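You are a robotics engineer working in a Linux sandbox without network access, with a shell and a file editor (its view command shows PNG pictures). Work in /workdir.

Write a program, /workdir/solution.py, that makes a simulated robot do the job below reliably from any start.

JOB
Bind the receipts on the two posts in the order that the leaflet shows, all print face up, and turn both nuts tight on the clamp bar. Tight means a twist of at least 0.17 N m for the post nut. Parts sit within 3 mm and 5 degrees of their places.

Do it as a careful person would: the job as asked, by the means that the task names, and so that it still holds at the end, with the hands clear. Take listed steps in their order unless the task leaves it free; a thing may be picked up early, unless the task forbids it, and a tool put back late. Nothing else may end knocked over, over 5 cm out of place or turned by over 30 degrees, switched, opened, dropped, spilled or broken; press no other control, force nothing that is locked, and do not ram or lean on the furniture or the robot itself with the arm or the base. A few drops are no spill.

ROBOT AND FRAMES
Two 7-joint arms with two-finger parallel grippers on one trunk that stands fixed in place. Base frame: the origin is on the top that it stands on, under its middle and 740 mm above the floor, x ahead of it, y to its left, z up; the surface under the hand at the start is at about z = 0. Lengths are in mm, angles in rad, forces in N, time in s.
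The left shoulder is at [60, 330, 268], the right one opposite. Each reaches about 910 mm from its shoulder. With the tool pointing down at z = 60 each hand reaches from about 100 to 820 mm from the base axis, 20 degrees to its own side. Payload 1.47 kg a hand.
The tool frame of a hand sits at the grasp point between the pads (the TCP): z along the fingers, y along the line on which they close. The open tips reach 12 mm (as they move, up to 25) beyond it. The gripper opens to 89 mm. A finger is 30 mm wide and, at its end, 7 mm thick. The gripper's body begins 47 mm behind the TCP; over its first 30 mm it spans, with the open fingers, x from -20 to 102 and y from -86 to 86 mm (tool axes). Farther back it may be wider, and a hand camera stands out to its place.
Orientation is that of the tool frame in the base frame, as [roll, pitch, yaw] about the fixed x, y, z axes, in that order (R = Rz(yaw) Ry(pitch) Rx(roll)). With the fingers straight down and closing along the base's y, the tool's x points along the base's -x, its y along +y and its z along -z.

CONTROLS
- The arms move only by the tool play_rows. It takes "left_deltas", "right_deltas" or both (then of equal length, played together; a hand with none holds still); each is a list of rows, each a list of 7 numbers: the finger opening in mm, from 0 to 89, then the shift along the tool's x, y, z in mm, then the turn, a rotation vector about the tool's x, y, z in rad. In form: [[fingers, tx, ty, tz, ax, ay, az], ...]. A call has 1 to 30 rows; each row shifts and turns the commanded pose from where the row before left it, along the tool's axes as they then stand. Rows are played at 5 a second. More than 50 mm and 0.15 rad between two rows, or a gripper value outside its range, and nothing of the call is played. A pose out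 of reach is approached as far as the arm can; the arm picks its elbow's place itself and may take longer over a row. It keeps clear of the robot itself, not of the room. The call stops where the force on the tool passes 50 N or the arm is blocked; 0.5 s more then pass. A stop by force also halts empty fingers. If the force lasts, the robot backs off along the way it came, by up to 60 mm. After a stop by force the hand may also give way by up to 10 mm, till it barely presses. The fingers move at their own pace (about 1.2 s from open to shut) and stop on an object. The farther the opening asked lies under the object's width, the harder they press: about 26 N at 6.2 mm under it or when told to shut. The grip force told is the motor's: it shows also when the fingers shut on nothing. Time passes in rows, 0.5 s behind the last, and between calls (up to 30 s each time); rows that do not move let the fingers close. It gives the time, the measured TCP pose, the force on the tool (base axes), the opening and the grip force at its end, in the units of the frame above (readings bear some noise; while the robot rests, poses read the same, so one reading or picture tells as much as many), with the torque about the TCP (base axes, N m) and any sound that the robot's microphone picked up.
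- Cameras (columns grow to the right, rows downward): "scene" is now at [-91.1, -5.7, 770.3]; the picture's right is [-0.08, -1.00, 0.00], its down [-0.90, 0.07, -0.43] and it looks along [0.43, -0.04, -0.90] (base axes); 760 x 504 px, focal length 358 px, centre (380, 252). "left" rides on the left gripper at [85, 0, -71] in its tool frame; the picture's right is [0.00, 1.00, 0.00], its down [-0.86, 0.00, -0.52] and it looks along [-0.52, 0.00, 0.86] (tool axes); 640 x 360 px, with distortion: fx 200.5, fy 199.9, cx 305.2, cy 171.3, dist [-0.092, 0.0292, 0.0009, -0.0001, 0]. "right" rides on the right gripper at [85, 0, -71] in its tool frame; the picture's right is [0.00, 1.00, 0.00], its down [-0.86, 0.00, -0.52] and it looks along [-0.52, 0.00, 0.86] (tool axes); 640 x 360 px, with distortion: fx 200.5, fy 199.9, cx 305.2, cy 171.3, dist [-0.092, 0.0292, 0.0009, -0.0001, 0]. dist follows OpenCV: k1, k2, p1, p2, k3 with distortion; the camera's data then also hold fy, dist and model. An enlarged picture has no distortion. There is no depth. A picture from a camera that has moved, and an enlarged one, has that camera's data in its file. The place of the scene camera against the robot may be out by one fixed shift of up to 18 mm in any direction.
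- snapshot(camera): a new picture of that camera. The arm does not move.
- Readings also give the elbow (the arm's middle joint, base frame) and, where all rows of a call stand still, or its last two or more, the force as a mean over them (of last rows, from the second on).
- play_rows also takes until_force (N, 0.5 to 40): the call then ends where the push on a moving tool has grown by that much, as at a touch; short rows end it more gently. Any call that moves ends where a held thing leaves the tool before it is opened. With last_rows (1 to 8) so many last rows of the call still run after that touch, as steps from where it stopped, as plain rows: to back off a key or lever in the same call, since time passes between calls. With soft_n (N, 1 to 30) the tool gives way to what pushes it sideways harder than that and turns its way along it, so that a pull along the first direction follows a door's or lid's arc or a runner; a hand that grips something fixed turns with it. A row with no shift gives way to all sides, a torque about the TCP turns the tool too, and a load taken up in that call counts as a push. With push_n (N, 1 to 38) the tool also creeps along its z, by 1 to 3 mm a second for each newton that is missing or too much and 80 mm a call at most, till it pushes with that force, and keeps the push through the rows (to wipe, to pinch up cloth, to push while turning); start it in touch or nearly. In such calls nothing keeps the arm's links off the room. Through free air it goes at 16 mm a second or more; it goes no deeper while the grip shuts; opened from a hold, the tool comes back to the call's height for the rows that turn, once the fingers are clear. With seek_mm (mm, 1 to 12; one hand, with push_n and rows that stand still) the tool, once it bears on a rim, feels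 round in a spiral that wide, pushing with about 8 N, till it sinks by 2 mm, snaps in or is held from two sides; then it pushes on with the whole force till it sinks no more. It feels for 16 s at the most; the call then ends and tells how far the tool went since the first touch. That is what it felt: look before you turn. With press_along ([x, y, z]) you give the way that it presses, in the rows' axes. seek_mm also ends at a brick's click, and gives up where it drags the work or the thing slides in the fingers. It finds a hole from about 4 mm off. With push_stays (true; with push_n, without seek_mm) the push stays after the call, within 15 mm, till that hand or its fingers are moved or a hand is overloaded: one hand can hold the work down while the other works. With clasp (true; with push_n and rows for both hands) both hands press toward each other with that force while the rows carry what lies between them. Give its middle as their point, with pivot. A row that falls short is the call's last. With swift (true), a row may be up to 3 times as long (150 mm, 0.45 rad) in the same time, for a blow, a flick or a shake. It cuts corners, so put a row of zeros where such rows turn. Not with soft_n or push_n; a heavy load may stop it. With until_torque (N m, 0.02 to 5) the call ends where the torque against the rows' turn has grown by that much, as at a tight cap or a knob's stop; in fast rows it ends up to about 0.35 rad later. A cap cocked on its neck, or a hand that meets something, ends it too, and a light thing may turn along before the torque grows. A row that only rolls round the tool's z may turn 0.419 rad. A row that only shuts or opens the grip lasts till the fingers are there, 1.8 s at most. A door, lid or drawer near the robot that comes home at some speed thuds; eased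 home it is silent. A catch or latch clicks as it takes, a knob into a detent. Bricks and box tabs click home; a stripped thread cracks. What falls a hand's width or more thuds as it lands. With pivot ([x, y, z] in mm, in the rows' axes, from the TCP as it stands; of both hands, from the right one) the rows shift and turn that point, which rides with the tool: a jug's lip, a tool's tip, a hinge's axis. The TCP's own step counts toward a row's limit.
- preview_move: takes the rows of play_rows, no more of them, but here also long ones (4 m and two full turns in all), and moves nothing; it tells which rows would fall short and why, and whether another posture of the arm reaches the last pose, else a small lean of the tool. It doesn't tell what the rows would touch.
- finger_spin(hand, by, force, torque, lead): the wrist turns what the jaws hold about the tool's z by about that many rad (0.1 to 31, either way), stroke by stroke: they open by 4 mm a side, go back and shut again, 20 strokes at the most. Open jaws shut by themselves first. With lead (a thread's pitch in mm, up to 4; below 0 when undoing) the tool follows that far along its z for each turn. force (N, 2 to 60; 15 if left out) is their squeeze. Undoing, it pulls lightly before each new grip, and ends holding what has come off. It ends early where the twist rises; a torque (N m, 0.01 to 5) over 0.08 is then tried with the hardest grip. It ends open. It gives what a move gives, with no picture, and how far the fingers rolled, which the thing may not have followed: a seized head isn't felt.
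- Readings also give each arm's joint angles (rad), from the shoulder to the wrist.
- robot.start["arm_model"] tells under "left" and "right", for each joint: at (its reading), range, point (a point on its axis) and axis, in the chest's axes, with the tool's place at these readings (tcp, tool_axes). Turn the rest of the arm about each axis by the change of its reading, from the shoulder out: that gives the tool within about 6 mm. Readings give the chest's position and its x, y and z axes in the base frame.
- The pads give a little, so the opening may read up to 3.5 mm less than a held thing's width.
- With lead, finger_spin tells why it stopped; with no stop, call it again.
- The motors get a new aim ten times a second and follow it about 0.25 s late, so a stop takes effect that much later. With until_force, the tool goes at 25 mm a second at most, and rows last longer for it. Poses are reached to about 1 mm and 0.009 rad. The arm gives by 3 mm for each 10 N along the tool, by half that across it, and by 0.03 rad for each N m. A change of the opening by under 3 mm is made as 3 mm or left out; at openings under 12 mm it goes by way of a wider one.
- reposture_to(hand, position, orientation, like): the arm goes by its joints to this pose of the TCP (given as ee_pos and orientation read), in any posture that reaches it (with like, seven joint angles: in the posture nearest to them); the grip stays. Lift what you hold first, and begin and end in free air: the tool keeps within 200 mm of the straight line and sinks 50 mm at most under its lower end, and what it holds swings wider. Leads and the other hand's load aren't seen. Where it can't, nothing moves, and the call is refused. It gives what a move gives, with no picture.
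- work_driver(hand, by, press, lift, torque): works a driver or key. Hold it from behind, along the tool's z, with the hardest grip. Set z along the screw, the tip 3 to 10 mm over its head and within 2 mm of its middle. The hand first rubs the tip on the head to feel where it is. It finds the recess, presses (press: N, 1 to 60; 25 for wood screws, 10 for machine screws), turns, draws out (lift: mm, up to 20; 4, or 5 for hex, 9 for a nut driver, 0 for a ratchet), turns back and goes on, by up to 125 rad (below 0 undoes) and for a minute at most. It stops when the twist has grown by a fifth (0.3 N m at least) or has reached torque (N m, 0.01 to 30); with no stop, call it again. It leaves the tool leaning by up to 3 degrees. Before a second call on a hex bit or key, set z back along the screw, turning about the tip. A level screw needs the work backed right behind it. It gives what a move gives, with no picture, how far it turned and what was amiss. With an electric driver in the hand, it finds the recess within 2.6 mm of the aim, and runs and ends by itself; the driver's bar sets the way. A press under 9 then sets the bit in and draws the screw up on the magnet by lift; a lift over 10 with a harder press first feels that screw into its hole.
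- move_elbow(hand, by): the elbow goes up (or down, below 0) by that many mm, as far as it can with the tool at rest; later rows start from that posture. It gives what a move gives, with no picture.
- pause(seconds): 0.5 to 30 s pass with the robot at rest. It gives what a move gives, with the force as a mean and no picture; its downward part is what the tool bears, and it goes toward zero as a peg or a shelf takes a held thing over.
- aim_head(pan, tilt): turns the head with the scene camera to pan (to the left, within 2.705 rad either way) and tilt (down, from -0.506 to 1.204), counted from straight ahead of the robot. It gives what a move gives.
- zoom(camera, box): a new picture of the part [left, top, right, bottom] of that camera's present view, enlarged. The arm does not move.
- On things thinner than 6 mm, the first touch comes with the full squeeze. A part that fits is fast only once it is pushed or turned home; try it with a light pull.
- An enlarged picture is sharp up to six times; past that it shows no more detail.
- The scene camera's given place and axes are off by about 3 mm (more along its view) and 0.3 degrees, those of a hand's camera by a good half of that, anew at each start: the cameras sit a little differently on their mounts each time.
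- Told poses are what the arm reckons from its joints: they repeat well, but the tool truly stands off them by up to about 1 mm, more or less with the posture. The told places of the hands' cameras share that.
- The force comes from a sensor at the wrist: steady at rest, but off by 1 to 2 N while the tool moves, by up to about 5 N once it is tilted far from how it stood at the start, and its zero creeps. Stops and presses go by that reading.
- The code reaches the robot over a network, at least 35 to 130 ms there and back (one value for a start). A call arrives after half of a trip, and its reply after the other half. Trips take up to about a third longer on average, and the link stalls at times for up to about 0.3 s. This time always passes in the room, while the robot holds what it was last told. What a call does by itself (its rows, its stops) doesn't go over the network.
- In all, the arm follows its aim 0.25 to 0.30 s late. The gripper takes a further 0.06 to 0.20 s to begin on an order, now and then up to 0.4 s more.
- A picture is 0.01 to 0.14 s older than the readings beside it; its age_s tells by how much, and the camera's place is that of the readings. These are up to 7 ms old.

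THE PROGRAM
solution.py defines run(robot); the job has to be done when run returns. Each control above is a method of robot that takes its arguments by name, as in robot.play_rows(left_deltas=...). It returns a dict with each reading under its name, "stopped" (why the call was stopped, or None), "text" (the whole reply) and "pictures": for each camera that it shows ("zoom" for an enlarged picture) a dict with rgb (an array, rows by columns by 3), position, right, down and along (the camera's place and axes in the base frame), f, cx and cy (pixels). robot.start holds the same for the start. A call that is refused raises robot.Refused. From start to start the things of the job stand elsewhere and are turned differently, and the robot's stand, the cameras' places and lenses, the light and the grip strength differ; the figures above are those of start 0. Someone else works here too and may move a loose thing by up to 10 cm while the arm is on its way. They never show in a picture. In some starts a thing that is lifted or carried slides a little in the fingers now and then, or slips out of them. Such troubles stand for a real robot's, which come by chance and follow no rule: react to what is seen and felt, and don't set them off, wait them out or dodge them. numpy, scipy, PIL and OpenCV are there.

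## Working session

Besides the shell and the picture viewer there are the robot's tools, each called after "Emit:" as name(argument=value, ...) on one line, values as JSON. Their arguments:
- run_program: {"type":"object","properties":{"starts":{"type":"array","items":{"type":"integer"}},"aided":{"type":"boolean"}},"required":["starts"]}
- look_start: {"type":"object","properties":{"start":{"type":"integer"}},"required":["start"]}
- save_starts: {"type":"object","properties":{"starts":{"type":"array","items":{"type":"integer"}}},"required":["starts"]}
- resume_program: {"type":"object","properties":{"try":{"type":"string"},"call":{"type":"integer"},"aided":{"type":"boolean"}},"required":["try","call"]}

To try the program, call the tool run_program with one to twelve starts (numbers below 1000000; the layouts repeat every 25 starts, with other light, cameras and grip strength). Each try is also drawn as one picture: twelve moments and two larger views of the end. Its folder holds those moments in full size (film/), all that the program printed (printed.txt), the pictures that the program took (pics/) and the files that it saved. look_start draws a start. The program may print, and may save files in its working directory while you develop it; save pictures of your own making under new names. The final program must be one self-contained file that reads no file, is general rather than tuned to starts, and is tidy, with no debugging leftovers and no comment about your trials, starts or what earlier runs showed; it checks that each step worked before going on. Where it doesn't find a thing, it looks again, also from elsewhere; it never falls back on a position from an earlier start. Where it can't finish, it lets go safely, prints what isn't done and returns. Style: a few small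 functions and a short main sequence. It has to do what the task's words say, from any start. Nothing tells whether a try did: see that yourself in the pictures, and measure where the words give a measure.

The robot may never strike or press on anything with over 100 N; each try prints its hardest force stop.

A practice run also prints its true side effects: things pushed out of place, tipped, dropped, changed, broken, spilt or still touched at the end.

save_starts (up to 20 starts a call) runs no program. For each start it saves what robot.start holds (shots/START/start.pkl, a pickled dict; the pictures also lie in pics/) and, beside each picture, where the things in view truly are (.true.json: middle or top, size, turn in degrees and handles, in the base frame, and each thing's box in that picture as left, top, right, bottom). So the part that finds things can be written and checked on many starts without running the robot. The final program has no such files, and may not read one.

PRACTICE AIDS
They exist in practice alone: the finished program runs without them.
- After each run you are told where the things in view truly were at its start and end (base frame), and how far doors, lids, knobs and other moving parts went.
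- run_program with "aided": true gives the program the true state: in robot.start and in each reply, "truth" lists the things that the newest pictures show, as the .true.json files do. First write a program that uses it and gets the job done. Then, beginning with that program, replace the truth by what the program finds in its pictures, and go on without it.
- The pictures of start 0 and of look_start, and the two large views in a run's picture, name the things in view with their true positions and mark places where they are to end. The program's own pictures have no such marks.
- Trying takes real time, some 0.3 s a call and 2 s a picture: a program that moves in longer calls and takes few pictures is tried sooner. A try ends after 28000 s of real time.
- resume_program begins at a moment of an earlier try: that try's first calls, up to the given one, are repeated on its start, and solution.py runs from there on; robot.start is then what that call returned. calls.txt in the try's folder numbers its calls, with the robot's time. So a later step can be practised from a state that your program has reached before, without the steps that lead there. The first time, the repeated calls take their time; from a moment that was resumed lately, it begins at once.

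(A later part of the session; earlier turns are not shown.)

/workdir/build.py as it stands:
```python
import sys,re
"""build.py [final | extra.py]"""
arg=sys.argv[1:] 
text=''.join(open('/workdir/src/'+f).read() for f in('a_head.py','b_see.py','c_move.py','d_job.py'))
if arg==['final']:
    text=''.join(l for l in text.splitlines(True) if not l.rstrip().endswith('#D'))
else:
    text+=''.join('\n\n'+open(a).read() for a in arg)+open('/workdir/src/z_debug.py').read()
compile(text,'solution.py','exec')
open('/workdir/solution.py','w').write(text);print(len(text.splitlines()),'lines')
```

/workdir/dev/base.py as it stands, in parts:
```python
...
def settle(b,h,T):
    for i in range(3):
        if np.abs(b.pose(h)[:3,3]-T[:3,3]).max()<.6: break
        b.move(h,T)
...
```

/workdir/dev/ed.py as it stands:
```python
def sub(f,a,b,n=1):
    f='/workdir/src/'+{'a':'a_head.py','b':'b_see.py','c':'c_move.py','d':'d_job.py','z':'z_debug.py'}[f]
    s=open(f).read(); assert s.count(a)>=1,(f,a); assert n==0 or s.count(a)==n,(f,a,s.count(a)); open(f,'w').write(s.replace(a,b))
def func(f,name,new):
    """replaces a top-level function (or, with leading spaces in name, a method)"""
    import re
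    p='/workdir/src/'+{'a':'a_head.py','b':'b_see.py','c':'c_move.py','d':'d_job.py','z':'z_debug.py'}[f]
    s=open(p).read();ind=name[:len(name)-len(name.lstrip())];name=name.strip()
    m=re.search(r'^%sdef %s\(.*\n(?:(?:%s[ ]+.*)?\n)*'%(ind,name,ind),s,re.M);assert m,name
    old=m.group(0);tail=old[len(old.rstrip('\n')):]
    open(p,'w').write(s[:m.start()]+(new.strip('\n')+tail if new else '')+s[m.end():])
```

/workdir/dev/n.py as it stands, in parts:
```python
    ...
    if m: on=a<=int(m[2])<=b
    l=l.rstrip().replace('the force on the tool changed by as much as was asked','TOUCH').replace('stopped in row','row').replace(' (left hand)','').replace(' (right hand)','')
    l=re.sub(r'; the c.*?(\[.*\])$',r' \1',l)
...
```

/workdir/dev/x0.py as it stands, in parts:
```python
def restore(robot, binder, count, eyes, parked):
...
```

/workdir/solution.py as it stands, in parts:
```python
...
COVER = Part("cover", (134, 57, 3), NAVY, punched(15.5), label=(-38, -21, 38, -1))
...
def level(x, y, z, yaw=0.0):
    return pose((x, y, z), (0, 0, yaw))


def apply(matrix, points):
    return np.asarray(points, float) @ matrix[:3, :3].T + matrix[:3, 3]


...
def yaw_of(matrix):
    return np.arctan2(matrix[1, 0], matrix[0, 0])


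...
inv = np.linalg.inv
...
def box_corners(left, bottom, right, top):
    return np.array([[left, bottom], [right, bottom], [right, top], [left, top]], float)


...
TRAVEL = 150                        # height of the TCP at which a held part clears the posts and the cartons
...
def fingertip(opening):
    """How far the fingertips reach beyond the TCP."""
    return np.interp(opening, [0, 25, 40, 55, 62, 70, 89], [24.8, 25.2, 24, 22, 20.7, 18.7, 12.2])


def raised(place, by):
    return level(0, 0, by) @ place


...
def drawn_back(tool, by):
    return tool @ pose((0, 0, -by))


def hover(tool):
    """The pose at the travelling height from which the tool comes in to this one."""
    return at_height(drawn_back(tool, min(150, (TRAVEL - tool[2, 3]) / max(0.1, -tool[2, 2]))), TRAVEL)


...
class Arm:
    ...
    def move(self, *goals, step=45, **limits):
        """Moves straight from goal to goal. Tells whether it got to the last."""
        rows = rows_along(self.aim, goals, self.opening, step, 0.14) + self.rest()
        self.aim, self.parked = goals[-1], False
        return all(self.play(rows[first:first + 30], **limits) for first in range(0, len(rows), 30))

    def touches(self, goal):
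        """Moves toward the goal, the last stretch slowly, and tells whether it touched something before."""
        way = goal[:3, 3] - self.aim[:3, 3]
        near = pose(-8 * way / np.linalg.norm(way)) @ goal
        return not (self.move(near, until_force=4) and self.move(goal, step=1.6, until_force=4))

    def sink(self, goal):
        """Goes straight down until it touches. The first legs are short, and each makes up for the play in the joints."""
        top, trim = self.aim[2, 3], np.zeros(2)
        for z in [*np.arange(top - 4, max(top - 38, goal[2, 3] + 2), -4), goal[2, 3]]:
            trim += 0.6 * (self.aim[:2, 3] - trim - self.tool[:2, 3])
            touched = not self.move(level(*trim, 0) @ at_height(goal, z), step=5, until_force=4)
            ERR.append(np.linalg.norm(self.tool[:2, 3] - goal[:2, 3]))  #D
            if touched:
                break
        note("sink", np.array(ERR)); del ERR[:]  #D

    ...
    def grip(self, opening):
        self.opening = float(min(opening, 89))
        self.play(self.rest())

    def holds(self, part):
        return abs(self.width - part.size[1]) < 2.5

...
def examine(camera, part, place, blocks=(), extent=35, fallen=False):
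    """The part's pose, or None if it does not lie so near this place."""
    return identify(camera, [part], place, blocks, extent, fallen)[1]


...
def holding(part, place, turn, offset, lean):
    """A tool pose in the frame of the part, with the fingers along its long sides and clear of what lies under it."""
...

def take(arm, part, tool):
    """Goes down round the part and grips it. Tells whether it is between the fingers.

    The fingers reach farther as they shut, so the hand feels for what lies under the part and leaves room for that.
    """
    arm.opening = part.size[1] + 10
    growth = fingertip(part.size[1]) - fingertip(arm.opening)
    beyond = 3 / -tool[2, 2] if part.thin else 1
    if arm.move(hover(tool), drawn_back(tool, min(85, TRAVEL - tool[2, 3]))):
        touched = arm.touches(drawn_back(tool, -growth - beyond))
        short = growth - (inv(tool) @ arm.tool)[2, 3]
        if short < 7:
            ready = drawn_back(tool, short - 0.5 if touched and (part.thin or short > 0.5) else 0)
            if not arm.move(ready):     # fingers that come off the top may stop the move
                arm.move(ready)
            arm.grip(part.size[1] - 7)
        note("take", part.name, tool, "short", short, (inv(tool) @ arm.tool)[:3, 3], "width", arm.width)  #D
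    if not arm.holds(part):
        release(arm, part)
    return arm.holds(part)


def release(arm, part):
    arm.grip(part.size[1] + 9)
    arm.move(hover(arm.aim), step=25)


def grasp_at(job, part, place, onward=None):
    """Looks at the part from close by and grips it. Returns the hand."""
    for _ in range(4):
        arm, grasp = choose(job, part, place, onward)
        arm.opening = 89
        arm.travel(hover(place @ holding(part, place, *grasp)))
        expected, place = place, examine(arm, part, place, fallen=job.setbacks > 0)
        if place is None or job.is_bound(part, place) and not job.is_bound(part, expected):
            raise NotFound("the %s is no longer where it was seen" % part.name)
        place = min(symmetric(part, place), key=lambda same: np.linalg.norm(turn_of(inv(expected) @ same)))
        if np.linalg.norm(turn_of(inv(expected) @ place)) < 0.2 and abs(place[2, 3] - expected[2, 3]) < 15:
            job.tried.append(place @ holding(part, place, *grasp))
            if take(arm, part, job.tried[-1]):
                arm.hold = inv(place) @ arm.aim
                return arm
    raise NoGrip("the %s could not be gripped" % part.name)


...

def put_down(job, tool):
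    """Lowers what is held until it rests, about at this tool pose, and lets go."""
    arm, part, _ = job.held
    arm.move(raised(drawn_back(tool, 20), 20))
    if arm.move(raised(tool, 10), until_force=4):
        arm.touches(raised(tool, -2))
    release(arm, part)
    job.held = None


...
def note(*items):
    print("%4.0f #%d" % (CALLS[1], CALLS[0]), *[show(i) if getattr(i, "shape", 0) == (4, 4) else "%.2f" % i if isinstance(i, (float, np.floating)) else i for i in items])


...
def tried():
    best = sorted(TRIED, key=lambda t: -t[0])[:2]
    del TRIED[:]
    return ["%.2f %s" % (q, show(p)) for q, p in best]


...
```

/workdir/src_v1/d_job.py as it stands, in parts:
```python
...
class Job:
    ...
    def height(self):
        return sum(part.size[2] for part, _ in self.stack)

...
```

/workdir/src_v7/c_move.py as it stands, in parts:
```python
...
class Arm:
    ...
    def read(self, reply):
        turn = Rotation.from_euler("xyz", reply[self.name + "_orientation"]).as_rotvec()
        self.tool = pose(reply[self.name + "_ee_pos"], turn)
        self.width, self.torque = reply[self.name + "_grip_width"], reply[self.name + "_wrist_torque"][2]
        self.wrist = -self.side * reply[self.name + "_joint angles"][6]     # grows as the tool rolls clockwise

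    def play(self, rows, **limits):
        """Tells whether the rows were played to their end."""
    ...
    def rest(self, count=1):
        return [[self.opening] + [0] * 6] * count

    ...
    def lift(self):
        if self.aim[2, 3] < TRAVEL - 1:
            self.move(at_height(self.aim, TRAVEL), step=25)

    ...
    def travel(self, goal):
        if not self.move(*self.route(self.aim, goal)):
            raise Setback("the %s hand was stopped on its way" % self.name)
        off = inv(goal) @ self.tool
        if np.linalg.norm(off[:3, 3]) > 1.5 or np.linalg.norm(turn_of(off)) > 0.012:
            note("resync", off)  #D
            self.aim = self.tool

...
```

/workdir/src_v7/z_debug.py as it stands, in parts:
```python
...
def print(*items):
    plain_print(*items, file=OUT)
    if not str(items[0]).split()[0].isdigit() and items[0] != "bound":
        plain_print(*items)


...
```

```bash
cd /workdir && cat > dev/e.py <<'EOF'
from ed import *
func('d','take','''def take(arm, part, tool):
    """Goes down round the part and grips it. Tells whether it is between the fingers.

    The fingers reach farther as they shut and must not dig into what lies under the part,
    so the hand feels for that and leaves room.
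    """
    arm.opening = part.size[1] + 10
    growth = fingertip(part.size[1]) - fingertip(arm.opening)
    beyond = 3 / -tool[2, 2] if part.thin else 1
    spare = 1 if part.size[2] > 2 else 0.2
    if arm.move(hover(tool), drawn_back(tool, min(85, TRAVEL - tool[2, 3]))):
        touched = arm.touches(drawn_back(tool, -growth - beyond))
        short = growth - (inv(tool) @ arm.tool)[2, 3]
        if short < 7:
            arm.settle(drawn_back(tool, short + spare if touched else 0))
            arm.grip(part.size[1] - 7)
        note("take", part.name, tool, "short", short, touched, (inv(tool) @ arm.tool)[:3, 3], "width", arm.width)  #D
    if not arm.holds(part):
        release(arm, part)
    return arm.holds(part)
''')
func('d','put_down','''def put_down(job, tool):
    """Lowers what is held until it is just clear of resting at this tool pose, and lets go."""
    arm, part, _ = job.held
    arm.move(raised(drawn_back(tool, 20), 20))
    if not arm.move(raised(tool, 12), until_force=4) or arm.touches(raised(tool, 1.5)):
        arm.settle(raised(arm.tool, 1.5))
    release(arm, part)
    job.held = None
''')
sub('c','''    def sink(self, goal):''','''    def settle(self, goal):
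        """Makes a short move, and makes up for what the play in the joints leaves of it in height."""
        if not self.move(goal):     # fingers that come off the top may stop the move
            self.move(goal)
        if abs(goal[2, 3] - self.tool[2, 3]) > 0.35:
            self.move(raised(goal, goal[2, 3] - self.tool[2, 3]))

    def sink(self, goal):''')
EOF
(cd dev && python e.py) && cat > dev/x1.py <<'EOF'


def run(robot):
    job = restore(robot, level(292, -46, 9, np.radians(-91)), 8, [[86.63, -0.21, -71.26], [85.16, -2.64, -71.73]], [False, True])
    arm = job.arms[0]
    home = place = level(170.7, -13.4, 3, np.radians(68))
    part, lean = COVER, 0.25
    for i in range(30):
        arm.opening = 89
        arm.move(hover(place @ holding(part, place, 0, 0, lean)))
        seen = examine(arm, part, place)
        place = level(*seen[:2, 3], seen[2, 3], yaw_of(seen))
        if take(arm, part, place @ holding(part, place, 0, 0, lean)):
            note("GRIP", arm.tool)
            arm.hold = inv(place) @ arm.aim
            arm.move(drawn_back(arm.aim, 25), step=12)
            job.held = arm, part, None
            note("LIFT", arm.width)
            put_down(job, home @ arm.hold)
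            place = home
EOF
python build.py dev/x0.py dev/x1.py && grep -n "def settle" solution.py
```

```text
1632 lines
574:    def settle(self, goal):
```

Emit:
resume_program(try="052_start259", call=415)

```text
start 259: the program ran to its end; ended at 1197 s after 445 calls; force stops 5, the hardest at 104 N; side effects: none; picture: runs/058_start259/film.png
truly, at the start (base frame, mm): binder back middle [290.0, -52.0, 44.0], turned -91.0 degrees; receipt wad middle [387.0, 183.0, 6.0], turned 84.0 degrees; tab divider middle [276.0, -278.0, 13.0], turned -87.0 degrees; receipt wad middle [167.0, 142.0, 6.0], turned 95.0 degrees; tab divider middle [446.0, -270.0, 13.0], turned -87.0 degrees; receipt wad middle [477.0, 160.0, 6.0], turned -89.0 degrees; tab divider middle [191.0, -282.0, 13.0], turned -87.0 degrees; receipt wad middle [272.0, 228.0, 6.0], turned 112.0 degrees; tab divider middle [361.0, -274.0, 13.0], turned -87.0 degrees; binder cover middle [277.0, 236.0, 14.0], turned 61.0 degrees; clamp bar middle [451.0, 60.0, 5.0], turned -8.0 degrees; post nut middle [283.0, 69.0, 8.0], turned -39.0 degrees; post nut middle [157.0, -131.0, 8.0], turned -55.0 degrees; divider rest middle [319.0, -269.0, 6.0], turned -87.0 degrees; cover rest middle [475.0, -40.0, 6.0], turned -90.0 degrees; leaflet middle [629.0, -40.0, 133.0], turned -90.0 degrees
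truly, at the end (base frame, mm): binder back middle [290.0, -52.0, 44.0], turned -91.0 degrees; receipt wad middle [291.0, -46.0, 15.0], turned -91.0 degrees; tab divider middle [291.0, -53.0, 22.0], turned -91.0 degrees; receipt wad middle [290.0, -46.0, 29.0], turned -91.0 degrees; tab divider middle [290.0, -53.0, 35.0], turned -92.0 degrees; receipt wad middle [290.0, -47.0, 42.0], turned -91.0 degrees; tab divider middle [290.0, -53.0, 49.0], turned -92.0 degrees; receipt wad middle [290.0, -46.0, 56.0], turned -92.0 degrees; tab divider middle [291.0, -53.0, 67.0], turned -92.0 degrees; binder cover middle [171.0, -14.0, 2.0], turned 68.0 degrees; clamp bar middle [451.0, 60.0, 5.0], turned -8.0 degrees; post nut middle [283.0, 69.0, 8.0], turned -39.0 degrees; post nut middle [157.0, -131.0, 8.0], turned -55.0 degrees; ribbon cassette middle [230.0, 480.0, 16.0], turned -90.0 degrees; divider rest middle [319.0, -269.0, 6.0], turned -87.0 degrees; thumb nut middle [230.0, 395.0, 8.0], turned -90.0 degrees
end: robot time 1197, calls 445, cpu 17
```

```bash
cd /workdir; cut -c1-130 runs/058_start259/notes.txt | grep -v "examine\|LIFT 5[67]" | sed 's/stopped in row//; s/(right hand): the//' | awk '!/ take /' | head -100
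```

```text
 489 #9   ! right [169.6 -18.8 22.8 y68.3 t14.4] w 67.20 F [-0.4, -2.1, 4.3]  5  force on the tool 
 493 #12 GRIP [168.7 -17.8 25.8 y67.9 t14.5]
 514 #24   ! right [169.2 -15.4 22.7 y67.9 t14.7] w 67.60 F [-1.9, -1.7, 7.9]  5  force on the tool
 518 #27 GRIP [168.8 -19.1 26.6 y67.9 t14.2]
 538 #39   ! right [169.5 -18.0 22.8 y68.4 t14.0] w 66.80 F [-5.5, -14.8, 35.4]  6  force on the to
 539 #40   ! right [169.4 -16.5 22.8 y68.4 t13.7] w 66.40 F [-1.8, -7.0, 16.2]  2  force on the too
 542 #42 GRIP [170.4 -19.5 25.9 y67.7 t14.0]
 562 #54   ! right [170.2 -17.1 22.6 y67.7 t14.0] w 66.80 F [0.5, 0.1, 0.6]  6  force on the tool c
 566 #56 GRIP [169.5 -18.9 25.9 y68.0 t14.3]
 586 #68   ! right [168.7 -15.5 22.7 y68.1 t14.2] w 67.60 F [-0.7, -2.2, 6.5]  6  force on the tool
 589 #70 GRIP [169.1 -18.4 25.3 y67.8 t14.6]
 610 #82   ! right [169.6 -18.5 22.9 y68.3 t14.4] w 66.80 F [0.2, -0.3, 0.2]  6  force on the tool 
 613 #84 GRIP [169.5 -18.6 25.4 y68.4 t14.5]
 633 #96   ! right [169.9 -16.9 22.6 y67.9 t14.3] w 68.00 F [-0.5, -3.1, 7.7]  6  force on the tool
 636 #98 GRIP [169.0 -18.6 25.2 y67.9 t14.5]
 656 #110   ! right [168.5 -16.2 22.2 y67.0 t14.3] w 68.70 F [-2.5, -2.8, 11.4]  5  force on the to
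 657 #111   ! right [169.2 -19.5 24.5 y67.9 t14.5] w 66.80 F [0.6, -0.2, -0.1]  2  held thing left 
 660 #113   ! right [167.5 -14.0 25.5 y68.4 t13.3] w 56.80 F [-2.6, 2.8, -0.3]  1  force on the too
 660 #113 GRIP [167.5 -14.0 25.5 y68.4 t13.3]
 680 #125   ! right [173.0 -21.5 22.6 y68.2 t14.3] w 66.80 F [0.2, -0.6, -0.1]  5  force on the too
 684 #128 GRIP [169.9 -17.7 26.0 y68.6 t14.3]
 704 #140   ! right [167.7 -16.3 22.9 y68.0 t14.3] w 66.40 F [0.5, 0.0, 0.2]  6  force on the tool 
 708 #142 GRIP [167.8 -19.2 25.8 y68.1 t14.4]
 728 #154   ! right [169.6 -17.2 22.7 y68.1 t14.6] w 67.20 F [-0.4, -1.8, 6.8]  6  force on the too
 731 #157 GRIP [170.6 -19.4 26.2 y68.5 t14.2]
 752 #169   ! right [170.8 -18.7 23.0 y68.5 t14.1] w 66.40 F [0.1, -0.4, -0.1]  6  force on the too
 756 #172 GRIP [169.2 -19.4 26.7 y68.4 t14.6]
 776 #184   ! right [168.6 -18.6 23.0 y68.0 t14.3] w 66.80 F [0.4, -0.3, 0.0]  6  force on the tool
 779 #186 GRIP [168.7 -18.6 26.2 y67.7 t14.4]
 800 #198   ! right [169.5 -16.7 23.2 y67.6 t14.4] w 66.40 F [0.3, -0.4, -0.4]  5  force on the too
 803 #201 GRIP [168.3 -18.4 26.7 y67.1 t14.4]
 823 #213   ! right [167.7 -16.3 22.8 y68.3 t14.5] w 66.80 F [-3.2, -7.0, 20.5]  6  force on the to
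 825 #214   ! right [169.6 -19.8 24.6 y68.1 t14.3] w 67.20 F [0.5, -0.2, -0.5]  2  held thing left 
 828 #216 GRIP [168.1 -18.9 25.7 y68.1 t14.3]
 848 #228   ! right [169.0 -17.1 22.8 y68.1 t14.3] w 66.80 F [0.3, -0.1, -0.1]  6  force on the too
 852 #231 GRIP [168.1 -19.2 26.1 y68.1 t14.3]
 873 #243   ! right [167.2 -16.1 23.0 y68.4 t14.0] w 64.80 F [-1.5, -7.2, 19.6]  6  force on the to
 874 #244   ! right [169.5 -20.5 24.8 y68.4 t14.4] w 67.20 F [0.2, -0.2, -0.4]  2  held thing left 
 876 #246 GRIP [168.2 -18.7 25.8 y68.3 t14.4]
 897 #258   ! right [169.2 -16.0 22.8 y67.9 t14.2] w 67.20 F [0.7, -1.8, 3.3]  6  force on the tool
 900 #260 GRIP [168.3 -17.6 25.4 y67.8 t14.4]
 920 #272   ! right [167.2 -16.1 22.1 y67.9 t14.4] w 68.70 F [-2.1, -3.2, 12.4]  5  force on the to
 921 #273   ! right [169.5 -19.1 24.4 y67.8 t14.4] w 76.00 F [0.5, 0.0, -0.1]  2  held thing left t
 924 #275 GRIP [168.5 -17.8 25.4 y67.9 t14.4]
 944 #287   ! right [169.2 -17.6 22.7 y67.8 t14.3] w 66.80 F [0.6, -0.1, 0.0]  7  force on the tool
 947 #289 GRIP [168.6 -18.0 26.1 y67.9 t14.3]
 967 #301   ! right [168.0 -15.1 22.4 y67.7 t14.1] w 67.60 F [-0.6, -2.3, 7.6]  6  force on the too
 971 #303 GRIP [168.5 -18.7 26.0 y68.1 t14.5]
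 991 #315   ! right [170.6 -17.7 23.2 y68.0 t14.5] w 66.80 F [0.6, 0.1, -0.4]  6  force on the tool
 995 #318 GRIP [169.6 -18.3 27.0 y68.0 t14.6]
 996 #319   ! right [168.1 -22.5 44.6 y68.0 t14.6] w 48.90 F [0.6, 0.2, -0.6]  3  held thing left t
 996 #319 LIFT 48.90
1002 #323   ! right [168.9 -17.0 29.0 y68.1 t14.3] w 49.10 F [0.4, -0.1, 1.5]  7  force on the tool
1017 #332   ! right [166.2 -15.4 22.8 y68.1 t14.4] w 66.80 F [0.9, 0.0, 0.2]  5  force on the tool 
1020 #335 GRIP [166.7 -17.7 26.9 y67.7 t14.4]
1040 #347   ! right [170.7 -18.2 22.8 y68.2 t14.4] w 67.20 F [0.5, -1.6, 3.3]  6  force on the tool
1044 #350 GRIP [169.9 -18.7 26.6 y68.2 t14.5]
1064 #362   ! right [168.6 -16.5 22.2 y67.9 t14.4] w 68.70 F [-1.4, -2.5, 9.8]  6  force on the too
1065 #363   ! right [169.1 -19.4 25.1 y67.6 t14.7] w 67.60 F [0.3, 0.0, -0.1]  2  held thing left t
1068 #365 GRIP [168.7 -18.8 25.2 y67.7 t14.3]
1070 #366   ! right [169.4 -18.9 25.0 y67.8 t13.9] w 56.80 F [1.8, -4.4, 9.0]  1  force on the tool
1089 #377   ! right [170.7 -17.6 23.2 y67.6 t14.6] w 66.80 F [0.5, 0.0, -0.3]  6  force on the tool
1093 #380 GRIP [168.9 -19.4 26.3 y68.1 t14.3]
1113 #392   ! right [169.1 -19.2 22.7 y68.2 t14.1] w 67.20 F [-0.6, -2.9, 6.9]  5  force on the too
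1115 #394 GRIP [170.0 -20.0 26.1 y68.1 t14.8]
1135 #406   ! right [170.8 -15.8 22.2 y68.5 t14.6] w 68.50 F [-2.6, -2.6, 11.6]  6  force on the to
1136 #407   ! right [170.5 -19.4 24.3 y68.2 t14.4] w 67.20 F [0.4, -0.2, -0.6]  2  held thing left 
1139 #409   ! right [170.5 -16.1 25.7 y68.5 t13.8] w 56.80 F [0.5, 1.8, 1.1]  1  force on the tool 
1139 #409 GRIP [170.5 -16.1 25.7 y68.5 t13.8]
1140 #410   ! right [170.1 -16.6 25.0 y68.5 t13.5] w 56.80 F [0.6, -1.9, 6.7]  1  force on the tool
1159 #421   ! right [172.0 -20.0 22.8 y68.0 t14.6] w 67.60 F [0.8, -2.0, 3.6]  5  force on the tool
1163 #424 GRIP [170.7 -18.9 27.1 y68.0 t14.6]
1164 #425   ! right [168.4 -24.3 48.7 y68.1 t14.3] w 50.40 F [0.5, 0.1, -0.1]  3  held thing left t
1164 #425 LIFT 50.40
1183 #436   ! right [174.6 -20.8 22.7 y69.1 t14.2] w 66.80 F [1.0, -1.3, 3.0]  5  force on the tool
1186 #438 GRIP [174.2 -23.1 25.3 y68.9 t14.4]
end: robot time 1197, calls 445, cpu 17
```

```bash
cd /workdir; grep "passed its limit" runs/058_start259/notes.txt | cut -c1-190; grep " take " runs/058_start259/notes.txt | cut -c1-150
```

```text
 539 #40   ! right [169.4 -16.5 22.8 y68.4 t13.7] w 66.40 F [-1.8, -7.0, 16.2] stopped in row 2 (right hand): the force on the tool passed its limit at 53 N (the reading []
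 660 #113   ! right [167.5 -14.0 25.5 y68.4 t13.3] w 56.80 F [-2.6, 2.8, -0.3] stopped in row 1 (right hand): the force on the tool passed its limit at 92 N (the reading []
1070 #366   ! right [169.4 -18.9 25.0 y67.8 t13.9] w 56.80 F [1.8, -4.4, 9.0] stopped in row 1 (right hand): the force on the tool passed its limit at 71 N (the reading []
1139 #409   ! right [170.5 -16.1 25.7 y68.5 t13.8] w 56.80 F [0.5, 1.8, 1.1] stopped in row 1 (right hand): the force on the tool passed its limit at 86 N (the reading []
1140 #410   ! right [170.1 -16.6 25.0 y68.5 t13.5] w 56.80 F [0.6, -1.9, 6.7] stopped in row 1 (right hand): the force on the tool passed its limit at 104 N (the readin []
 493 #12 take cover [168.7 -18.6 25.1 y68.0 t14.3] short -0.07 True [ 0.88 -0.3  -0.51] width 56.80
 518 #27 take cover [169.0 -18.0 24.6 y68.0 t14.3] short -0.26 True [-0.53  0.25 -2.22] width 56.80
 542 #42 take cover [170.1 -18.8 25.0 y68.0 t14.3] short -0.11 True [-0.28  0.58 -0.98] width 56.80
 566 #56 take cover [170.1 -18.1 25.0 y68.1 t14.3] short -0.44 True [-0.69 -0.23 -1.06] width 56.80
 589 #70 take cover [168.8 -17.7 25.0 y68.1 t14.3] short -0.56 True [-0.47  0.53 -0.41] width 56.80
 613 #84 take cover [169.2 -18.5 24.7 y68.4 t14.3] short 0.40 True [ 0.21  0.25 -0.67] width 56.80
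 636 #98 take cover [169.2 -18.5 25.1 y68.1 t14.3] short -0.65 True [-0.12 -0.13 -0.17] width 56.80
 660 #113 take cover [169.0 -18.2 24.9 y67.7 t14.3] short -0.81 True [ 3.41 -2.95  0.2 ] width 56.80
 684 #128 take cover [170.1 -17.9 24.9 y68.6 t14.3] short 0.49 True [ 0.39 -0.24 -1.01] width 56.80
 708 #142 take cover [167.8 -18.1 24.9 y68.1 t14.3] short -0.20 True [-0.73  0.42 -1.09] width 56.80
 731 #157 take cover [170.0 -18.3 25.0 y68.3 t14.3] short -0.30 True [-0.46  1.   -1.33] width 56.80
 756 #172 take cover [170.1 -18.6 25.2 y68.2 t14.3] short 0.01 True [-0.69 -0.52 -1.72] width 56.00
 779 #186 take cover [168.6 -18.7 25.2 y67.9 t14.3] short 0.02 True [ 0.33  0.04 -0.93] width 56.80
 803 #201 take cover [168.9 -18.2 25.1 y67.8 t14.3] short -0.05 True [-0.04 -0.46 -1.67] width 56.80
 828 #216 take cover [168.7 -18.9 25.0 y68.4 t14.3] short -0.44 True [-0.03 -0.61 -0.75] width 56.80
 852 #231 take cover [168.8 -18.6 25.1 y68.3 t14.3] short -0.40 True [-0.59 -0.45 -1.18] width 56.80
 876 #246 take cover [168.9 -19.0 25.1 y68.3 t14.3] short -0.36 True [ 0.23 -0.74 -0.68] width 56.80
 900 #260 take cover [169.2 -17.7 24.9 y67.8 t14.3] short -0.21 True [-0.09 -0.87 -0.58] width 56.80
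 924 #275 take cover [168.8 -18.3 25.0 y67.9 t14.3] short -0.94 True [ 0.44 -0.45 -0.35] width 56.80
 947 #289 take cover [169.2 -18.5 25.0 y67.9 t14.3] short -0.25 True [ 0.51 -0.8  -1.01] width 56.80
 971 #303 take cover [168.5 -18.0 25.1 y67.9 t14.3] short -1.02 True [-0.4   0.3  -1.07] width 56.80
 995 #318 take cover [170.2 -18.3 25.2 y68.1 t14.3] short 0.10 True [ 0.27 -0.54 -1.83] width 56.00
1020 #335 take cover [166.5 -16.4 24.9 y68.0 t14.3] short -0.10 True [-0.64  0.7  -2.18] width 56.40
1044 #350 take cover [170.2 -18.5 24.9 y68.3 t14.3] short 0.02 True [ 0.1  -0.15 -1.71] width 56.80
1068 #365 take cover [168.8 -18.3 25.2 y67.9 t14.3] short -1.14 True [-0.47  0.08 -0.11] width 56.80
1093 #380 take cover [169.6 -18.5 25.1 y67.9 t14.3] short 0.03 True [-0.73 -0.34 -1.43] width 56.80
1115 #394 take cover [169.6 -19.2 25.0 y68.1 t14.3] short 0.03 True [-0.28  0.63 -1.25] width 56.80
1139 #409 take cover [170.4 -18.6 25.3 y68.5 t14.3] short -1.47 True [ 2.38 -0.8   0.16] width 56.80
1163 #424 take cover [170.6 -18.5 25.0 y68.0 t14.3] short 0.22 True [ 0.22  0.22 -2.07] width 56.00
1186 #438 take cover [174.5 -22.3 24.9 y69.0 t14.3] short -0.31 True [-0.7  -0.03 -0.6 ] width 56.80
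```

```bash
cd /workdir && python - <<'EOF'
import re,glob
import numpy as np
wood=[];first=[]
for f in sorted(glob.glob('runs/04[6-8]_*/notes.txt')+glob.glob('runs/05[12]_*/notes.txt')):
    L=open(f).read().splitlines()
    for i,l in enumerate(L):
        m=re.search(r'take cover \[(\S+) (\S+) (\S+) y(\S+) t(\S+)\] short (\S+) \[(.*)\] width (\S+)',l)
        if m:
            x,y,z,yaw,t,s=map(float,m.groups()[:6])
            F=None;zt=None
            for k in L[max(0,i-3):i]:
                mm=re.search(r'! \w+ \[\S+ \S+ (\S+) .*w (\S+) F \[(.*?)\]',k)
                if mm and F is None and float(mm.group(2))>60: F=np.linalg.norm(eval(mm.group(3)));zt=float(mm.group(1))
            (wood if z<29 else first).append((f.split('/')[1],x,y,z,yaw,t,s,zt,F,float(m.group(8))))
for name,a in(('wood',wood),('first',first)):
    print(name,len(a))
    for r in a: print('%s %5.0f %5.0f z%.1f y%5.0f t%4.1f short %5.2f touch z %s F %s w%.1f'%(*r[:8],None if r[8] is None else '%.1f'%r[8],r[9]))
EOF
```

```text
wood 65
048_start102   320   180 z24.7 y   22 t14.3 short  1.70 touch z None F None w56.7
048_start107   144   103 z25.8 y   22 t14.4 short -1.15 touch z 22.7 F 1.8 w56.7
048_start110   218    68 z24.0 y -136 t14.3 short  0.47 touch z 22.3 F 2.0 w56.9
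048_start117   319    25 z24.4 y  -22 t14.3 short  1.46 touch z 23.9 F 6.8 w56.8
048_start120   147   117 z24.6 y   22 t14.3 short -0.04 touch z 22.4 F 1.2 w56.9
048_start124   161    81 z24.3 y  134 t14.3 short  0.13 touch z 22.4 F 2.0 w56.8
048_start124   202    -0 z24.7 y   21 t14.3 short  1.29 touch z None F None w57.2
048_start128   169  -118 z24.4 y  -90 t14.3 short  0.47 touch z 22.7 F 1.4 w56.9
048_start137   355  -462 z24.4 y  -22 t14.4 short -0.03 touch z 22.5 F 3.5 w57.4
048_start143   369  -325 z28.7 y  -67 t14.4 short -1.17 touch z 25.7 F 2.5 w50.1
048_start143   360  -308 z28.5 y  -67 t14.4 short -0.51 touch z 25.9 F 2.6 w50.4
048_start143   374  -346 z28.8 y  -67 t14.4 short -1.09 touch z 25.9 F 1.9 w50.1
048_start143   347  -286 z28.2 y  -66 t14.4 short -0.14 touch z 25.9 F 1.0 w50.4
048_start143   397  -296 z28.3 y   95 t14.7 short -0.97 touch z 25.2 F 2.0 w50.1
048_start143   400  -275 z28.2 y   95 t14.7 short -0.83 touch z 25.2 F 1.5 w50.4
048_start143   388  -300 z28.7 y  -85 t14.0 short -1.01 touch z 25.8 F 1.1 w50.4
048_start143   404  -275 z28.5 y   95 t14.7 short -1.57 touch z 25.0 F 1.4 w50.4
048_start143   309  -337 z28.3 y  -85 t14.3 short -1.01 touch z 25.3 F 3.6 w50.4
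048_start143   309  -357 z28.6 y  -84 t14.4 short -1.29 touch z 25.4 F 1.0 w50.4
048_start143   304  -318 z28.3 y  -84 t14.4 short -0.86 touch z 25.5 F 0.8 w50.4
048_start143   398  -322 z28.9 y  -84 t14.5 short -1.12 touch z 25.6 F 1.3 w50.4
048_start143   397  -343 z28.9 y  -84 t14.5 short -0.91 touch z 25.8 F 2.5 w50.4
048_start143   392  -324 z28.3 y  -84 t14.5 short -0.88 touch z 25.5 F 1.2 w50.4
048_start143   419  -382 z28.3 y   96 t14.2 short -1.22 touch z 25.1 F 1.0 w50.4
048_start143   314  -344 z28.3 y  -85 t14.4 short -1.14 touch z 25.1 F 1.3 w50.4
048_start143   310  -300 z28.2 y  -85 t14.3 short -0.95 touch z 25.4 F 1.3 w50.4
048_start143   340  -402 z28.3 y   94 t14.3 short -1.13 touch z 25.2 F 1.6 w50.4
048_start143   321  -343 z28.3 y  -85 t14.3 short -0.97 touch z 25.3 F 0.4 w50.1
048_start143   413  -302 z28.6 y  -85 t14.5 short -0.48 touch z 26.0 F 0.1 w50.4
048_start143   412  -323 z28.8 y  -85 t14.5 short -0.95 touch z 25.6 F 1.0 w50.1
048_start143   431  -298 z28.1 y   95 t14.2 short -0.80 touch z 25.0 F 0.9 w50.4
048_start143   414  -303 z28.7 y  -85 t14.5 short -1.12 touch z 25.6 F 1.4 w50.1
048_start143   329  -357 z28.4 y  -86 t14.3 short -0.66 touch z 25.7 F 0.5 w49.5
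048_start143   325  -317 z28.3 y  -86 t14.3 short -1.07 touch z 25.2 F 2.2 w50.1
048_start143   326  -336 z28.1 y  -87 t14.3 short -0.82 touch z 25.3 F 2.3 w50.1
048_start143   323  -291 z28.3 y  -87 t14.3 short -1.11 touch z 25.2 F 2.1 w50.4
048_start143   404  -318 z28.5 y  -87 t14.2 short -0.09 touch z 26.2 F 0.4 w50.4
048_start143   422  -314 z28.1 y   92 t14.6 short -1.41 touch z 24.9 F 0.9 w50.4
048_start143   404  -253 z28.5 y  -87 t14.2 short -0.77 touch z 25.7 F 1.1 w50.1
048_start143   426  -292 z28.1 y   92 t14.6 short -1.22 touch z 24.9 F 1.1 w50.4
048_start146   320  -201 z24.5 y   22 t14.4 short  0.07 touch z 22.4 F 1.2 w56.8
051_start201   157  -115 z24.8 y  -67 t14.3 short -0.05 touch z 22.6 F 2.7 w56.7
051_start202   324   166 z24.4 y   23 t14.3 short  1.78 touch z None F None w57.0
051_start206   409  -149 z24.6 y   -0 t14.3 short  0.39 touch z 22.8 F 3.2 w56.7
051_start208   167    79 z24.3 y    0 t14.4 short  2.28 touch z None F None w57.0
051_start211   392   322 z24.4 y   -2 t14.3 short  0.07 touch z 22.8 F 2.2 w56.9
051_start212   369  -464 z24.1 y  -23 t14.3 short  0.05 touch z 22.1 F 1.8 w56.7
051_start213   263  -100 z25.5 y   -0 t14.3 short -0.51 touch z 23.1 F 0.6 w56.7
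051_start216   306  -319 z24.6 y  134 t14.4 short -0.02 touch z 22.5 F 4.2 w56.8
051_start219   386   -18 z24.1 y  112 t14.3 short  0.81 touch z 22.7 F 1.0 w56.8
051_start222   180   -25 z24.1 y   91 t14.3 short  1.71 touch z 23.3 F 0.9 w56.7
051_start223   359   282 z24.2 y  -23 t14.3 short  0.43 touch z 22.6 F 21.7 w57.1
051_start224   150   102 z24.3 y  134 t14.3 short  0.33 touch z 22.7 F 2.8 w56.9
052_start250   195    71 z24.6 y -135 t14.4 short  0.30 touch z 22.7 F 2.2 w56.9
052_start253   167   -90 z24.6 y  -90 t14.3 short  0.18 touch z 22.7 F 1.3 w56.8
052_start254   294   288 z24.8 y -156 t14.4 short -0.05 touch z 22.6 F 1.2 w56.8
052_start255   127  -100 z25.2 y    0 t15.3 short -0.04 touch z 23.2 F 2.3 w56.8
052_start257   160    80 z24.6 y   68 t14.4 short  0.32 touch z 22.6 F 1.1 w56.8
052_start259   169   -18 z25.1 y   68 t14.3 short -0.36 touch z 22.5 F 5.3 w56.8
052_start260   237    78 z24.4 y -135 t14.3 short  0.17 touch z 22.6 F 1.0 w56.8
052_start264   378   130 z23.9 y   -1 t14.3 short  0.63 touch z 22.3 F 1.9 w56.9
052_start267   313    26 z23.8 y  158 t14.3 short  0.83 touch z 22.5 F 0.5 w56.8
052_start268   199   -92 z25.0 y   -1 t14.3 short -0.12 touch z 22.7 F 2.0 w56.8
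052_start270   146   118 z24.5 y   22 t14.4 short  0.38 touch z 22.7 F 0.6 w57.0
052_start271   316  -208 z24.4 y   23 t14.3 short  0.15 touch z 22.6 F 1.3 w56.8
first 55
048_start102   304    22 z36.8 y  -82 t14.3 short  0.66 touch z 35.3 F 1.5 w56.7
048_start107   385   199 z37.0 y  -71 t14.4 short -0.23 touch z 34.8 F 0.8 w57.0
048_start110   428   -29 z34.7 y   45 t14.4 short -3.57 touch z None F None w57.1
048_start117   377  -190 z37.8 y   72 t14.3 short  0.23 touch z 36.0 F 1.2 w56.8
048_start120   432   172 z36.2 y  -75 t14.3 short  0.09 touch z 34.3 F 1.2 w57.2
048_start124   372  -456 z38.3 y   41 t14.3 short -0.34 touch z 36.0 F 1.9 w57.2
048_start125   447   -24 z31.6 y   73 t21.2 short -2.04 touch z None F None w57.2
048_start128   280  -329 z37.9 y  166 t14.3 short  0.28 touch z 36.1 F 1.4 w56.9
048_start137   165  -479 z38.3 y  154 t14.3 short -0.02 touch z 36.0 F 0.9 w57.0
048_start139   259    -2 z36.5 y   46 t14.4 short -0.77 touch z 34.1 F 3.5 w57.4
048_start143   475  -319 z40.5 y  -81 t19.0 short -3.23 touch z None F None w50.1
048_start143   473  -299 z40.8 y  -81 t19.1 short -3.06 touch z None F None w50.1
048_start143   478  -338 z39.7 y  -83 t19.5 short -2.90 touch z None F None w50.1
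048_start143   478  -318 z39.8 y  -84 t19.4 short -3.11 touch z None F None w50.1
048_start143   477  -273 z40.8 y  -85 t19.5 short -3.30 touch z None F None w50.1
048_start143   373  -356 z36.2 y  -72 t 9.2 short -2.23 touch z None F None w50.1
048_start143   366  -337 z38.0 y  -72 t 9.1 short -2.48 touch z None F None w50.1
048_start143   379  -376 z34.8 y  -71 t 9.1 short -2.22 touch z 30.6 F 1.3 w50.4
048_start143   370  -360 z35.8 y  -68 t 9.1 short -2.26 touch z None F None w50.1
048_start143   318  -276 z37.8 y  -67 t 7.2 short -1.61 touch z 34.1 F 2.3 w50.1
048_start143   307  -260 z40.3 y  -66 t 7.2 short -2.75 touch z 35.4 F 1.8 w50.1
048_start143   324  -298 z35.3 y  -67 t 7.2 short -1.94 touch z None F None w50.1
048_start143   315  -279 z37.7 y  -66 t 7.2 short -1.48 touch z 34.1 F 0.9 w50.4
048_start143   306  -338 z30.6 y  -82 t16.3 short  1.68 touch z 30.0 F 2.0 w50.1
048_start146   268  -566 z38.2 y  -25 t14.3 short -0.13 touch z 36.0 F 0.3 w56.8
048_start146   330    66 z91.6 y    2 t11.7 short -3.51 touch z None F None w56.8
051_start201   364    41 z36.9 y  -19 t14.8 short  0.17 touch z 35.0 F 1.1 w56.7
051_start202   302    22 z36.4 y  -82 t14.3 short  0.24 touch z 34.7 F 1.0 w57.3
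051_start206   250  -284 z38.1 y  -84 t14.3 short -0.02 touch z 36.0 F 1.2 w56.7
051_start206   302   -30 z87.5 y   94 t14.3 short -3.76 touch z None F None w57.0
051_start208   384  -102 z37.6 y   78 t14.3 short -3.11 touch z None F None w57.0
051_start211   350   122 z35.8 y  -58 t14.3 short  0.46 touch z 34.5 F 1.6 w57.1
051_start211   335   146 z35.8 y  -67 t14.3 short  0.32 touch z 34.4 F 2.3 w56.9
051_start211   324   171 z36.0 y  -66 t14.3 short  0.17 touch z 34.2 F 2.2 w56.9
051_start211   311   198 z35.9 y  -66 t14.3 short  0.30 touch z 34.3 F 2.8 w57.1
051_start212   165  -479 z38.1 y  154 t14.4 short -0.10 touch z 35.9 F 0.7 w56.7
051_start213   203  -198 z38.2 y  -79 t14.3 short  0.21 touch z 36.3 F 1.7 w56.7
051_start216   420  -261 z38.5 y   12 t14.3 short -0.34 touch z 36.0 F 1.2 w56.8
051_start219   422  -291 z38.4 y  -16 t14.3 short -0.05 touch z 36.2 F 0.8 w56.8
051_start222   329  -287 z37.9 y -145 t14.3 short -0.08 touch z 35.8 F 0.9 w57.2
051_start223   144   -34 z36.4 y   26 t14.4 short  0.00 touch z 34.3 F 1.8 w56.8
051_start224   373  -457 z38.0 y   41 t14.3 short  0.14 touch z 36.2 F 0.3 w57.3
052_start250   446   -23 z32.7 y   73 t21.4 short -2.64 touch z None F None w56.9
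052_start253   280  -329 z38.7 y  165 t14.3 short -0.01 touch z 36.2 F 1.8 w56.8
052_start254   399   181 z32.8 y   36 t10.2 short -2.18 touch z 28.6 F 0.8 w50.4
052_start254   400   194 z29.0 y   40 t17.7 short  1.56 touch z 28.6 F 1.2 w56.8
052_start255   464  -278 z37.1 y   89 t 5.9 short -3.03 touch z None F None w56.8
052_start257   386   199 z36.5 y  -71 t14.3 short  0.35 touch z 34.7 F 1.1 w56.8
052_start259   274   231 z36.7 y   61 t14.3 short  0.12 touch z 34.6 F 0.9 w56.8
052_start260   428   -30 z35.0 y   44 t16.4 short -2.83 touch z None F None w56.8
052_start264   259    -1 z37.1 y   47 t14.4 short -0.25 touch z 34.7 F 1.6 w56.9
052_start267   377  -191 z38.2 y   71 t14.3 short -0.08 touch z 35.9 F 0.7 w56.8
052_start268   485  -319 z33.8 y  -80 t19.2 short -0.71 touch z 31.0 F 1.9 w57.1
052_start270   432   171 z36.5 y  -75 t14.3 short  0.41 touch z 34.8 F 0.4 w57.0
052_start271   267  -567 z38.7 y  -25 t14.3 short -0.63 touch z 36.1 F 2.0 w56.8
```

```bash
cd /workdir && cat > dev/x2.py <<'EOF'


def run(robot):
    job = restore(robot, level(292, -46, 9, np.radians(-91)), 8, [[86.63, -0.21, -71.26], [85.16, -2.64, -71.73]], [False, True])
    arm = job.arms[0]
    part = COVER
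    arm.opening = 67.0
    for x, y, yaw in ((170, -13, 68), (370, 180, 20), (400, -150, -40)):
        place = level(x, y, 23, np.radians(yaw))
        tool = place @ holding(part, place, 0, 0, 0.25)
        arm.travel(hover(tool))
        for i in range(8):
            goal = level(*job.chance.uniform(-2, 2, 2), 0) @ tool
            arm.move(drawn_back(goal, 20))
            arm.touches(goal)
            out = [arm.tool[2, 3] - goal[2, 3]]
            for k in range(4):
                if i % 2:
                    arm.move(raised(arm.aim, 0.6 * (goal[2, 3] - arm.tool[2, 3])))
                else:
                    arm.play(arm.rest()) if k == 0 else arm.move(raised(arm.aim, goal[2, 3] - arm.tool[2, 3]))
                out.append(arm.tool[2, 3] - goal[2, 3])
            note("RESULT", i % 2, np.array(out), "aim", arm.aim[2, 3] - goal[2, 3])
        arm.lift()
EOF
python build.py dev/x0.py dev/x2.py
```

```text
1636 lines
```

Emit:
resume_program(try="052_start259", call=415)

```text
start 259: the program ran to its end; ended at 695 s after 178 calls; force stops 0; side effects: none; picture: runs/059_start259/film.png
truly, at the start (base frame, mm): binder back middle [290.0, -52.0, 44.0], turned -91.0 degrees; receipt wad middle [387.0, 183.0, 6.0], turned 84.0 degrees; tab divider middle [276.0, -278.0, 13.0], turned -87.0 degrees; receipt wad middle [167.0, 142.0, 6.0], turned 95.0 degrees; tab divider middle [446.0, -270.0, 13.0], turned -87.0 degrees; receipt wad middle [477.0, 160.0, 6.0], turned -89.0 degrees; tab divider middle [191.0, -282.0, 13.0], turned -87.0 degrees; receipt wad middle [272.0, 228.0, 6.0], turned 112.0 degrees; tab divider middle [361.0, -274.0, 13.0], turned -87.0 degrees; binder cover middle [277.0, 236.0, 14.0], turned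 61.0 degrees; clamp bar middle [451.0, 60.0, 5.0], turned -8.0 degrees; post nut middle [283.0, 69.0, 8.0], turned -39.0 degrees; post nut middle [157.0, -131.0, 8.0], turned -55.0 degrees; divider rest middle [319.0, -269.0, 6.0], turned -87.0 degrees; cover rest middle [475.0, -40.0, 6.0], turned -90.0 degrees; leaflet middle [629.0, -40.0, 133.0], turned -90.0 degrees
truly, at the end (base frame, mm): binder back middle [290.0, -52.0, 44.0], turned -91.0 degrees; receipt wad middle [291.0, -46.0, 15.0], turned -91.0 degrees; tab divider middle [291.0, -53.0, 22.0], turned -91.0 degrees; receipt wad middle [290.0, -46.0, 29.0], turned -91.0 degrees; tab divider middle [290.0, -53.0, 35.0], turned -92.0 degrees; receipt wad middle [290.0, -47.0, 42.0], turned -91.0 degrees; tab divider middle [290.0, -53.0, 49.0], turned -92.0 degrees; receipt wad middle [290.0, -46.0, 56.0], turned -92.0 degrees; tab divider middle [291.0, -53.0, 67.0], turned -92.0 degrees; binder cover middle [170.0, -14.0, 2.0], turned 68.0 degrees; clamp bar middle [451.0, 60.0, 5.0], turned -8.0 degrees; post nut middle [283.0, 69.0, 8.0], turned -39.0 degrees; post nut middle [157.0, -131.0, 8.0], turned -55.0 degrees; cover rest middle [475.0, -40.0, 6.0], turned -90.0 degrees; divider rest middle [319.0, -269.0, 6.0], turned -87.0 degrees; leaflet middle [629.0, -40.0, 133.0], turned -90.0 degrees
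end: robot time 695, calls 178, cpu 0
```

```bash
cd /workdir; cut -c1-170 runs/059_start259/notes.txt
```

```text
 489 #12 RESULT 0 [-0.07 -0.07 -0.07 -0.07 -0.07] aim 0.20
 498 #19 RESULT 1 [-0.67 -0.57  0.33  0.33  0.33] aim 0.34
 506 #26 RESULT 0 [-0.27 -0.17 -0.17 -0.17 -0.17] aim 0.50
 514 #33 RESULT 1 [ 0.73 -0.57 -0.47  0.53  0.43] aim -0.14
 523 #40 RESULT 0 [0.13 0.13 0.13 0.13 0.13] aim -0.40
 531 #47 RESULT 1 [-0.27 -0.17 -0.27  0.73  0.73] aim -0.02
 539 #54 RESULT 0 [ 0.53  0.53 -0.57 -0.47  0.63] aim 0.50
 548 #61 RESULT 1 [0.23 0.23 0.23 0.23 0.23] aim -0.56
 561 #70 RESULT 0 [-0.07  0.03  0.03  0.03  0.03] aim -0.10
 570 #77 RESULT 1 [0.03 0.23 0.23 0.23 0.23] aim -0.44
 578 #84 RESULT 0 [ 1.13  1.23 -0.47 -0.37 -0.47] aim -0.40
 587 #91 RESULT 1 [ 1.03 -0.17 -0.17 -0.17 -0.17] aim -0.32
 595 #98 RESULT 0 [1.03 1.13 0.03 0.13 0.13] aim -1.30
 604 #105 RESULT 1 [ 1.13  1.23 -0.07 -0.07 -0.07] aim -1.34
 612 #112 RESULT 0 [ 1.33  1.43  0.33 -0.57  0.33] aim -1.20
 621 #119 RESULT 1 [ 1.73  0.83 -0.07 -0.07 -0.07] aim -1.46
 625 #121 resync [0.7 1.1 -1.7 y-0.2 t0.1]
 634 #128 RESULT 0 [ 0.33  0.33 -0.67  0.43  0.33] aim -0.10
 643 #135 RESULT 1 [-0.37 -0.27  0.73 -0.37 -0.27] aim 0.16
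 651 #142 RESULT 0 [ 0.23  0.23  0.23 -0.57  0.33] aim 0.10
 659 #149 RESULT 1 [ 0.33  0.43 -0.77  0.33  0.33] aim -0.20
 668 #156 RESULT 0 [-0.27 -0.07 -0.17 -0.17 -0.17] aim 0.40
 676 #163 RESULT 1 [0.03 0.03 0.03 0.03 0.03] aim -0.08
 684 #170 RESULT 0 [ 0.33  0.33  0.33 -0.77  0.03] aim 0.10
 693 #177 RESULT 1 [-0.07 -0.07 -0.07 -0.07 -0.07] aim 0.16
end: robot time 695, calls 178, cpu 0
```

```bash
cd /workdir && cat > dev/e.py <<'EOF'
from ed import *
func('d','take','''def take(arm, part, tool, tries=0):
    """Goes down round the part and grips it. Tells whether it is between the fingers.

    The fingers reach farther as they shut, so the hand feels for what lies under the part and leaves room for that.
    They would jar on the top itself and keep clear of it, by less with each try.
    """
    width = part.size[1]
    arm.opening = width + 10
    growth = fingertip(width) - fingertip(arm.opening)
    spare = min(1.2, part.size[2] - 1.3) - 0.2 * min(tries, 4)
    deepest = off_the_top(drawn_back(tool, -growth - (3 / -tool[2, 2] if part.thin else 1)), width, spare)
    if arm.move(hover(tool), drawn_back(tool, min(85, TRAVEL - tool[2, 3]))):
        short = growth - (inv(tool) @ arm.tool)[2, 3] if arm.touches(deepest) else 0
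        if short < 7:
            arm.settle(off_the_top(drawn_back(tool, short), width, spare))
            arm.grip(width - 7)
        note("take", part.name, tool, "short", short, (inv(tool) @ arm.tool)[:3, 3], "tips", tip_height(arm.tool, width), "width", arm.width)  #D
    if not arm.holds(part):
        release(arm, part)
    return arm.holds(part)
''')
sub('d','''        short = growth - (inv(tool) @ arm.tool)[2, 3] if arm.touches(deepest) else 0
''','''        touched = arm.touches(deepest)
        short = growth - (inv(tool) @ arm.tool)[2, 3] if touched else 0
''')
func('d','put_down','''def put_down(job, tool):
    """Lowers what is held until it is just short of resting, as it would at this tool pose, and lets go."""
    arm, part, _ = job.held
    tool = off_the_top(raised(tool, 2), arm.width, 2)
    arm.move(raised(drawn_back(tool, 20), 20))
    if not arm.move(raised(tool, 10), until_force=4) or arm.touches(tool):
        arm.move(raised(arm.tool, 1.5))
    release(arm, part)
    job.held = None
''')
sub('c','''        """Makes a short move, and makes up for what the play in the joints leaves of it in height."""
        if not self.move(goal):     # fingers that come off the top may stop the move
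            self.move(goal)
        if abs(goal[2, 3] - self.tool[2, 3]) > 0.35:
            self.move(raised(goal, goal[2, 3] - self.tool[2, 3]))
''','''        """Makes a short move, and corrects the fingertips' height for the play in the joints."""
        if not self.move(goal):     # fingers that come free of a touch may stop the move
            self.move(goal)
        for _ in range(5):
            low = tip_height(goal, self.width) - tip_height(self.tool, self.width)
            if abs(low) < 0.4:
                return
            self.move(raised(self.aim, 0.6 * low))
''')
sub('c','''def hover(tool):''','''def tip_height(tool, opening):
    """The height of the fingertips' lowest corner."""
    corners = box_corners(-15, -opening / 2, 15, opening / 2)
    return apply(tool, np.c_[corners, np.full(4, fingertip(opening))])[:, 2].min()


def off_the_top(tool, opening, spare):
    """The pose, raised if need be so that the fingertips stay this far over the top."""
    return raised(tool, max(0, spare - tip_height(tool, opening)))


def hover(tool):''')
sub('d','''            if take(arm, part, job.tried[-1]):
                arm.hold = inv(place) @ arm.aim''','''            if take(arm, part, job.tried[-1], len(job.tried) - 1):
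                arm.hold = inv(place) @ arm.tool''')
EOF
(cd dev && python e.py) && sed -i 's/arm.hold = inv(place) @ arm.aim/arm.hold = inv(place) @ arm.tool/; s/range(30)/range(36)/' dev/x1.py && python build.py dev/x0.py dev/x1.py && grep -n "def off_the_top" solution.py
```

```text
1648 lines
508:def off_the_top(tool, opening, spare):
```

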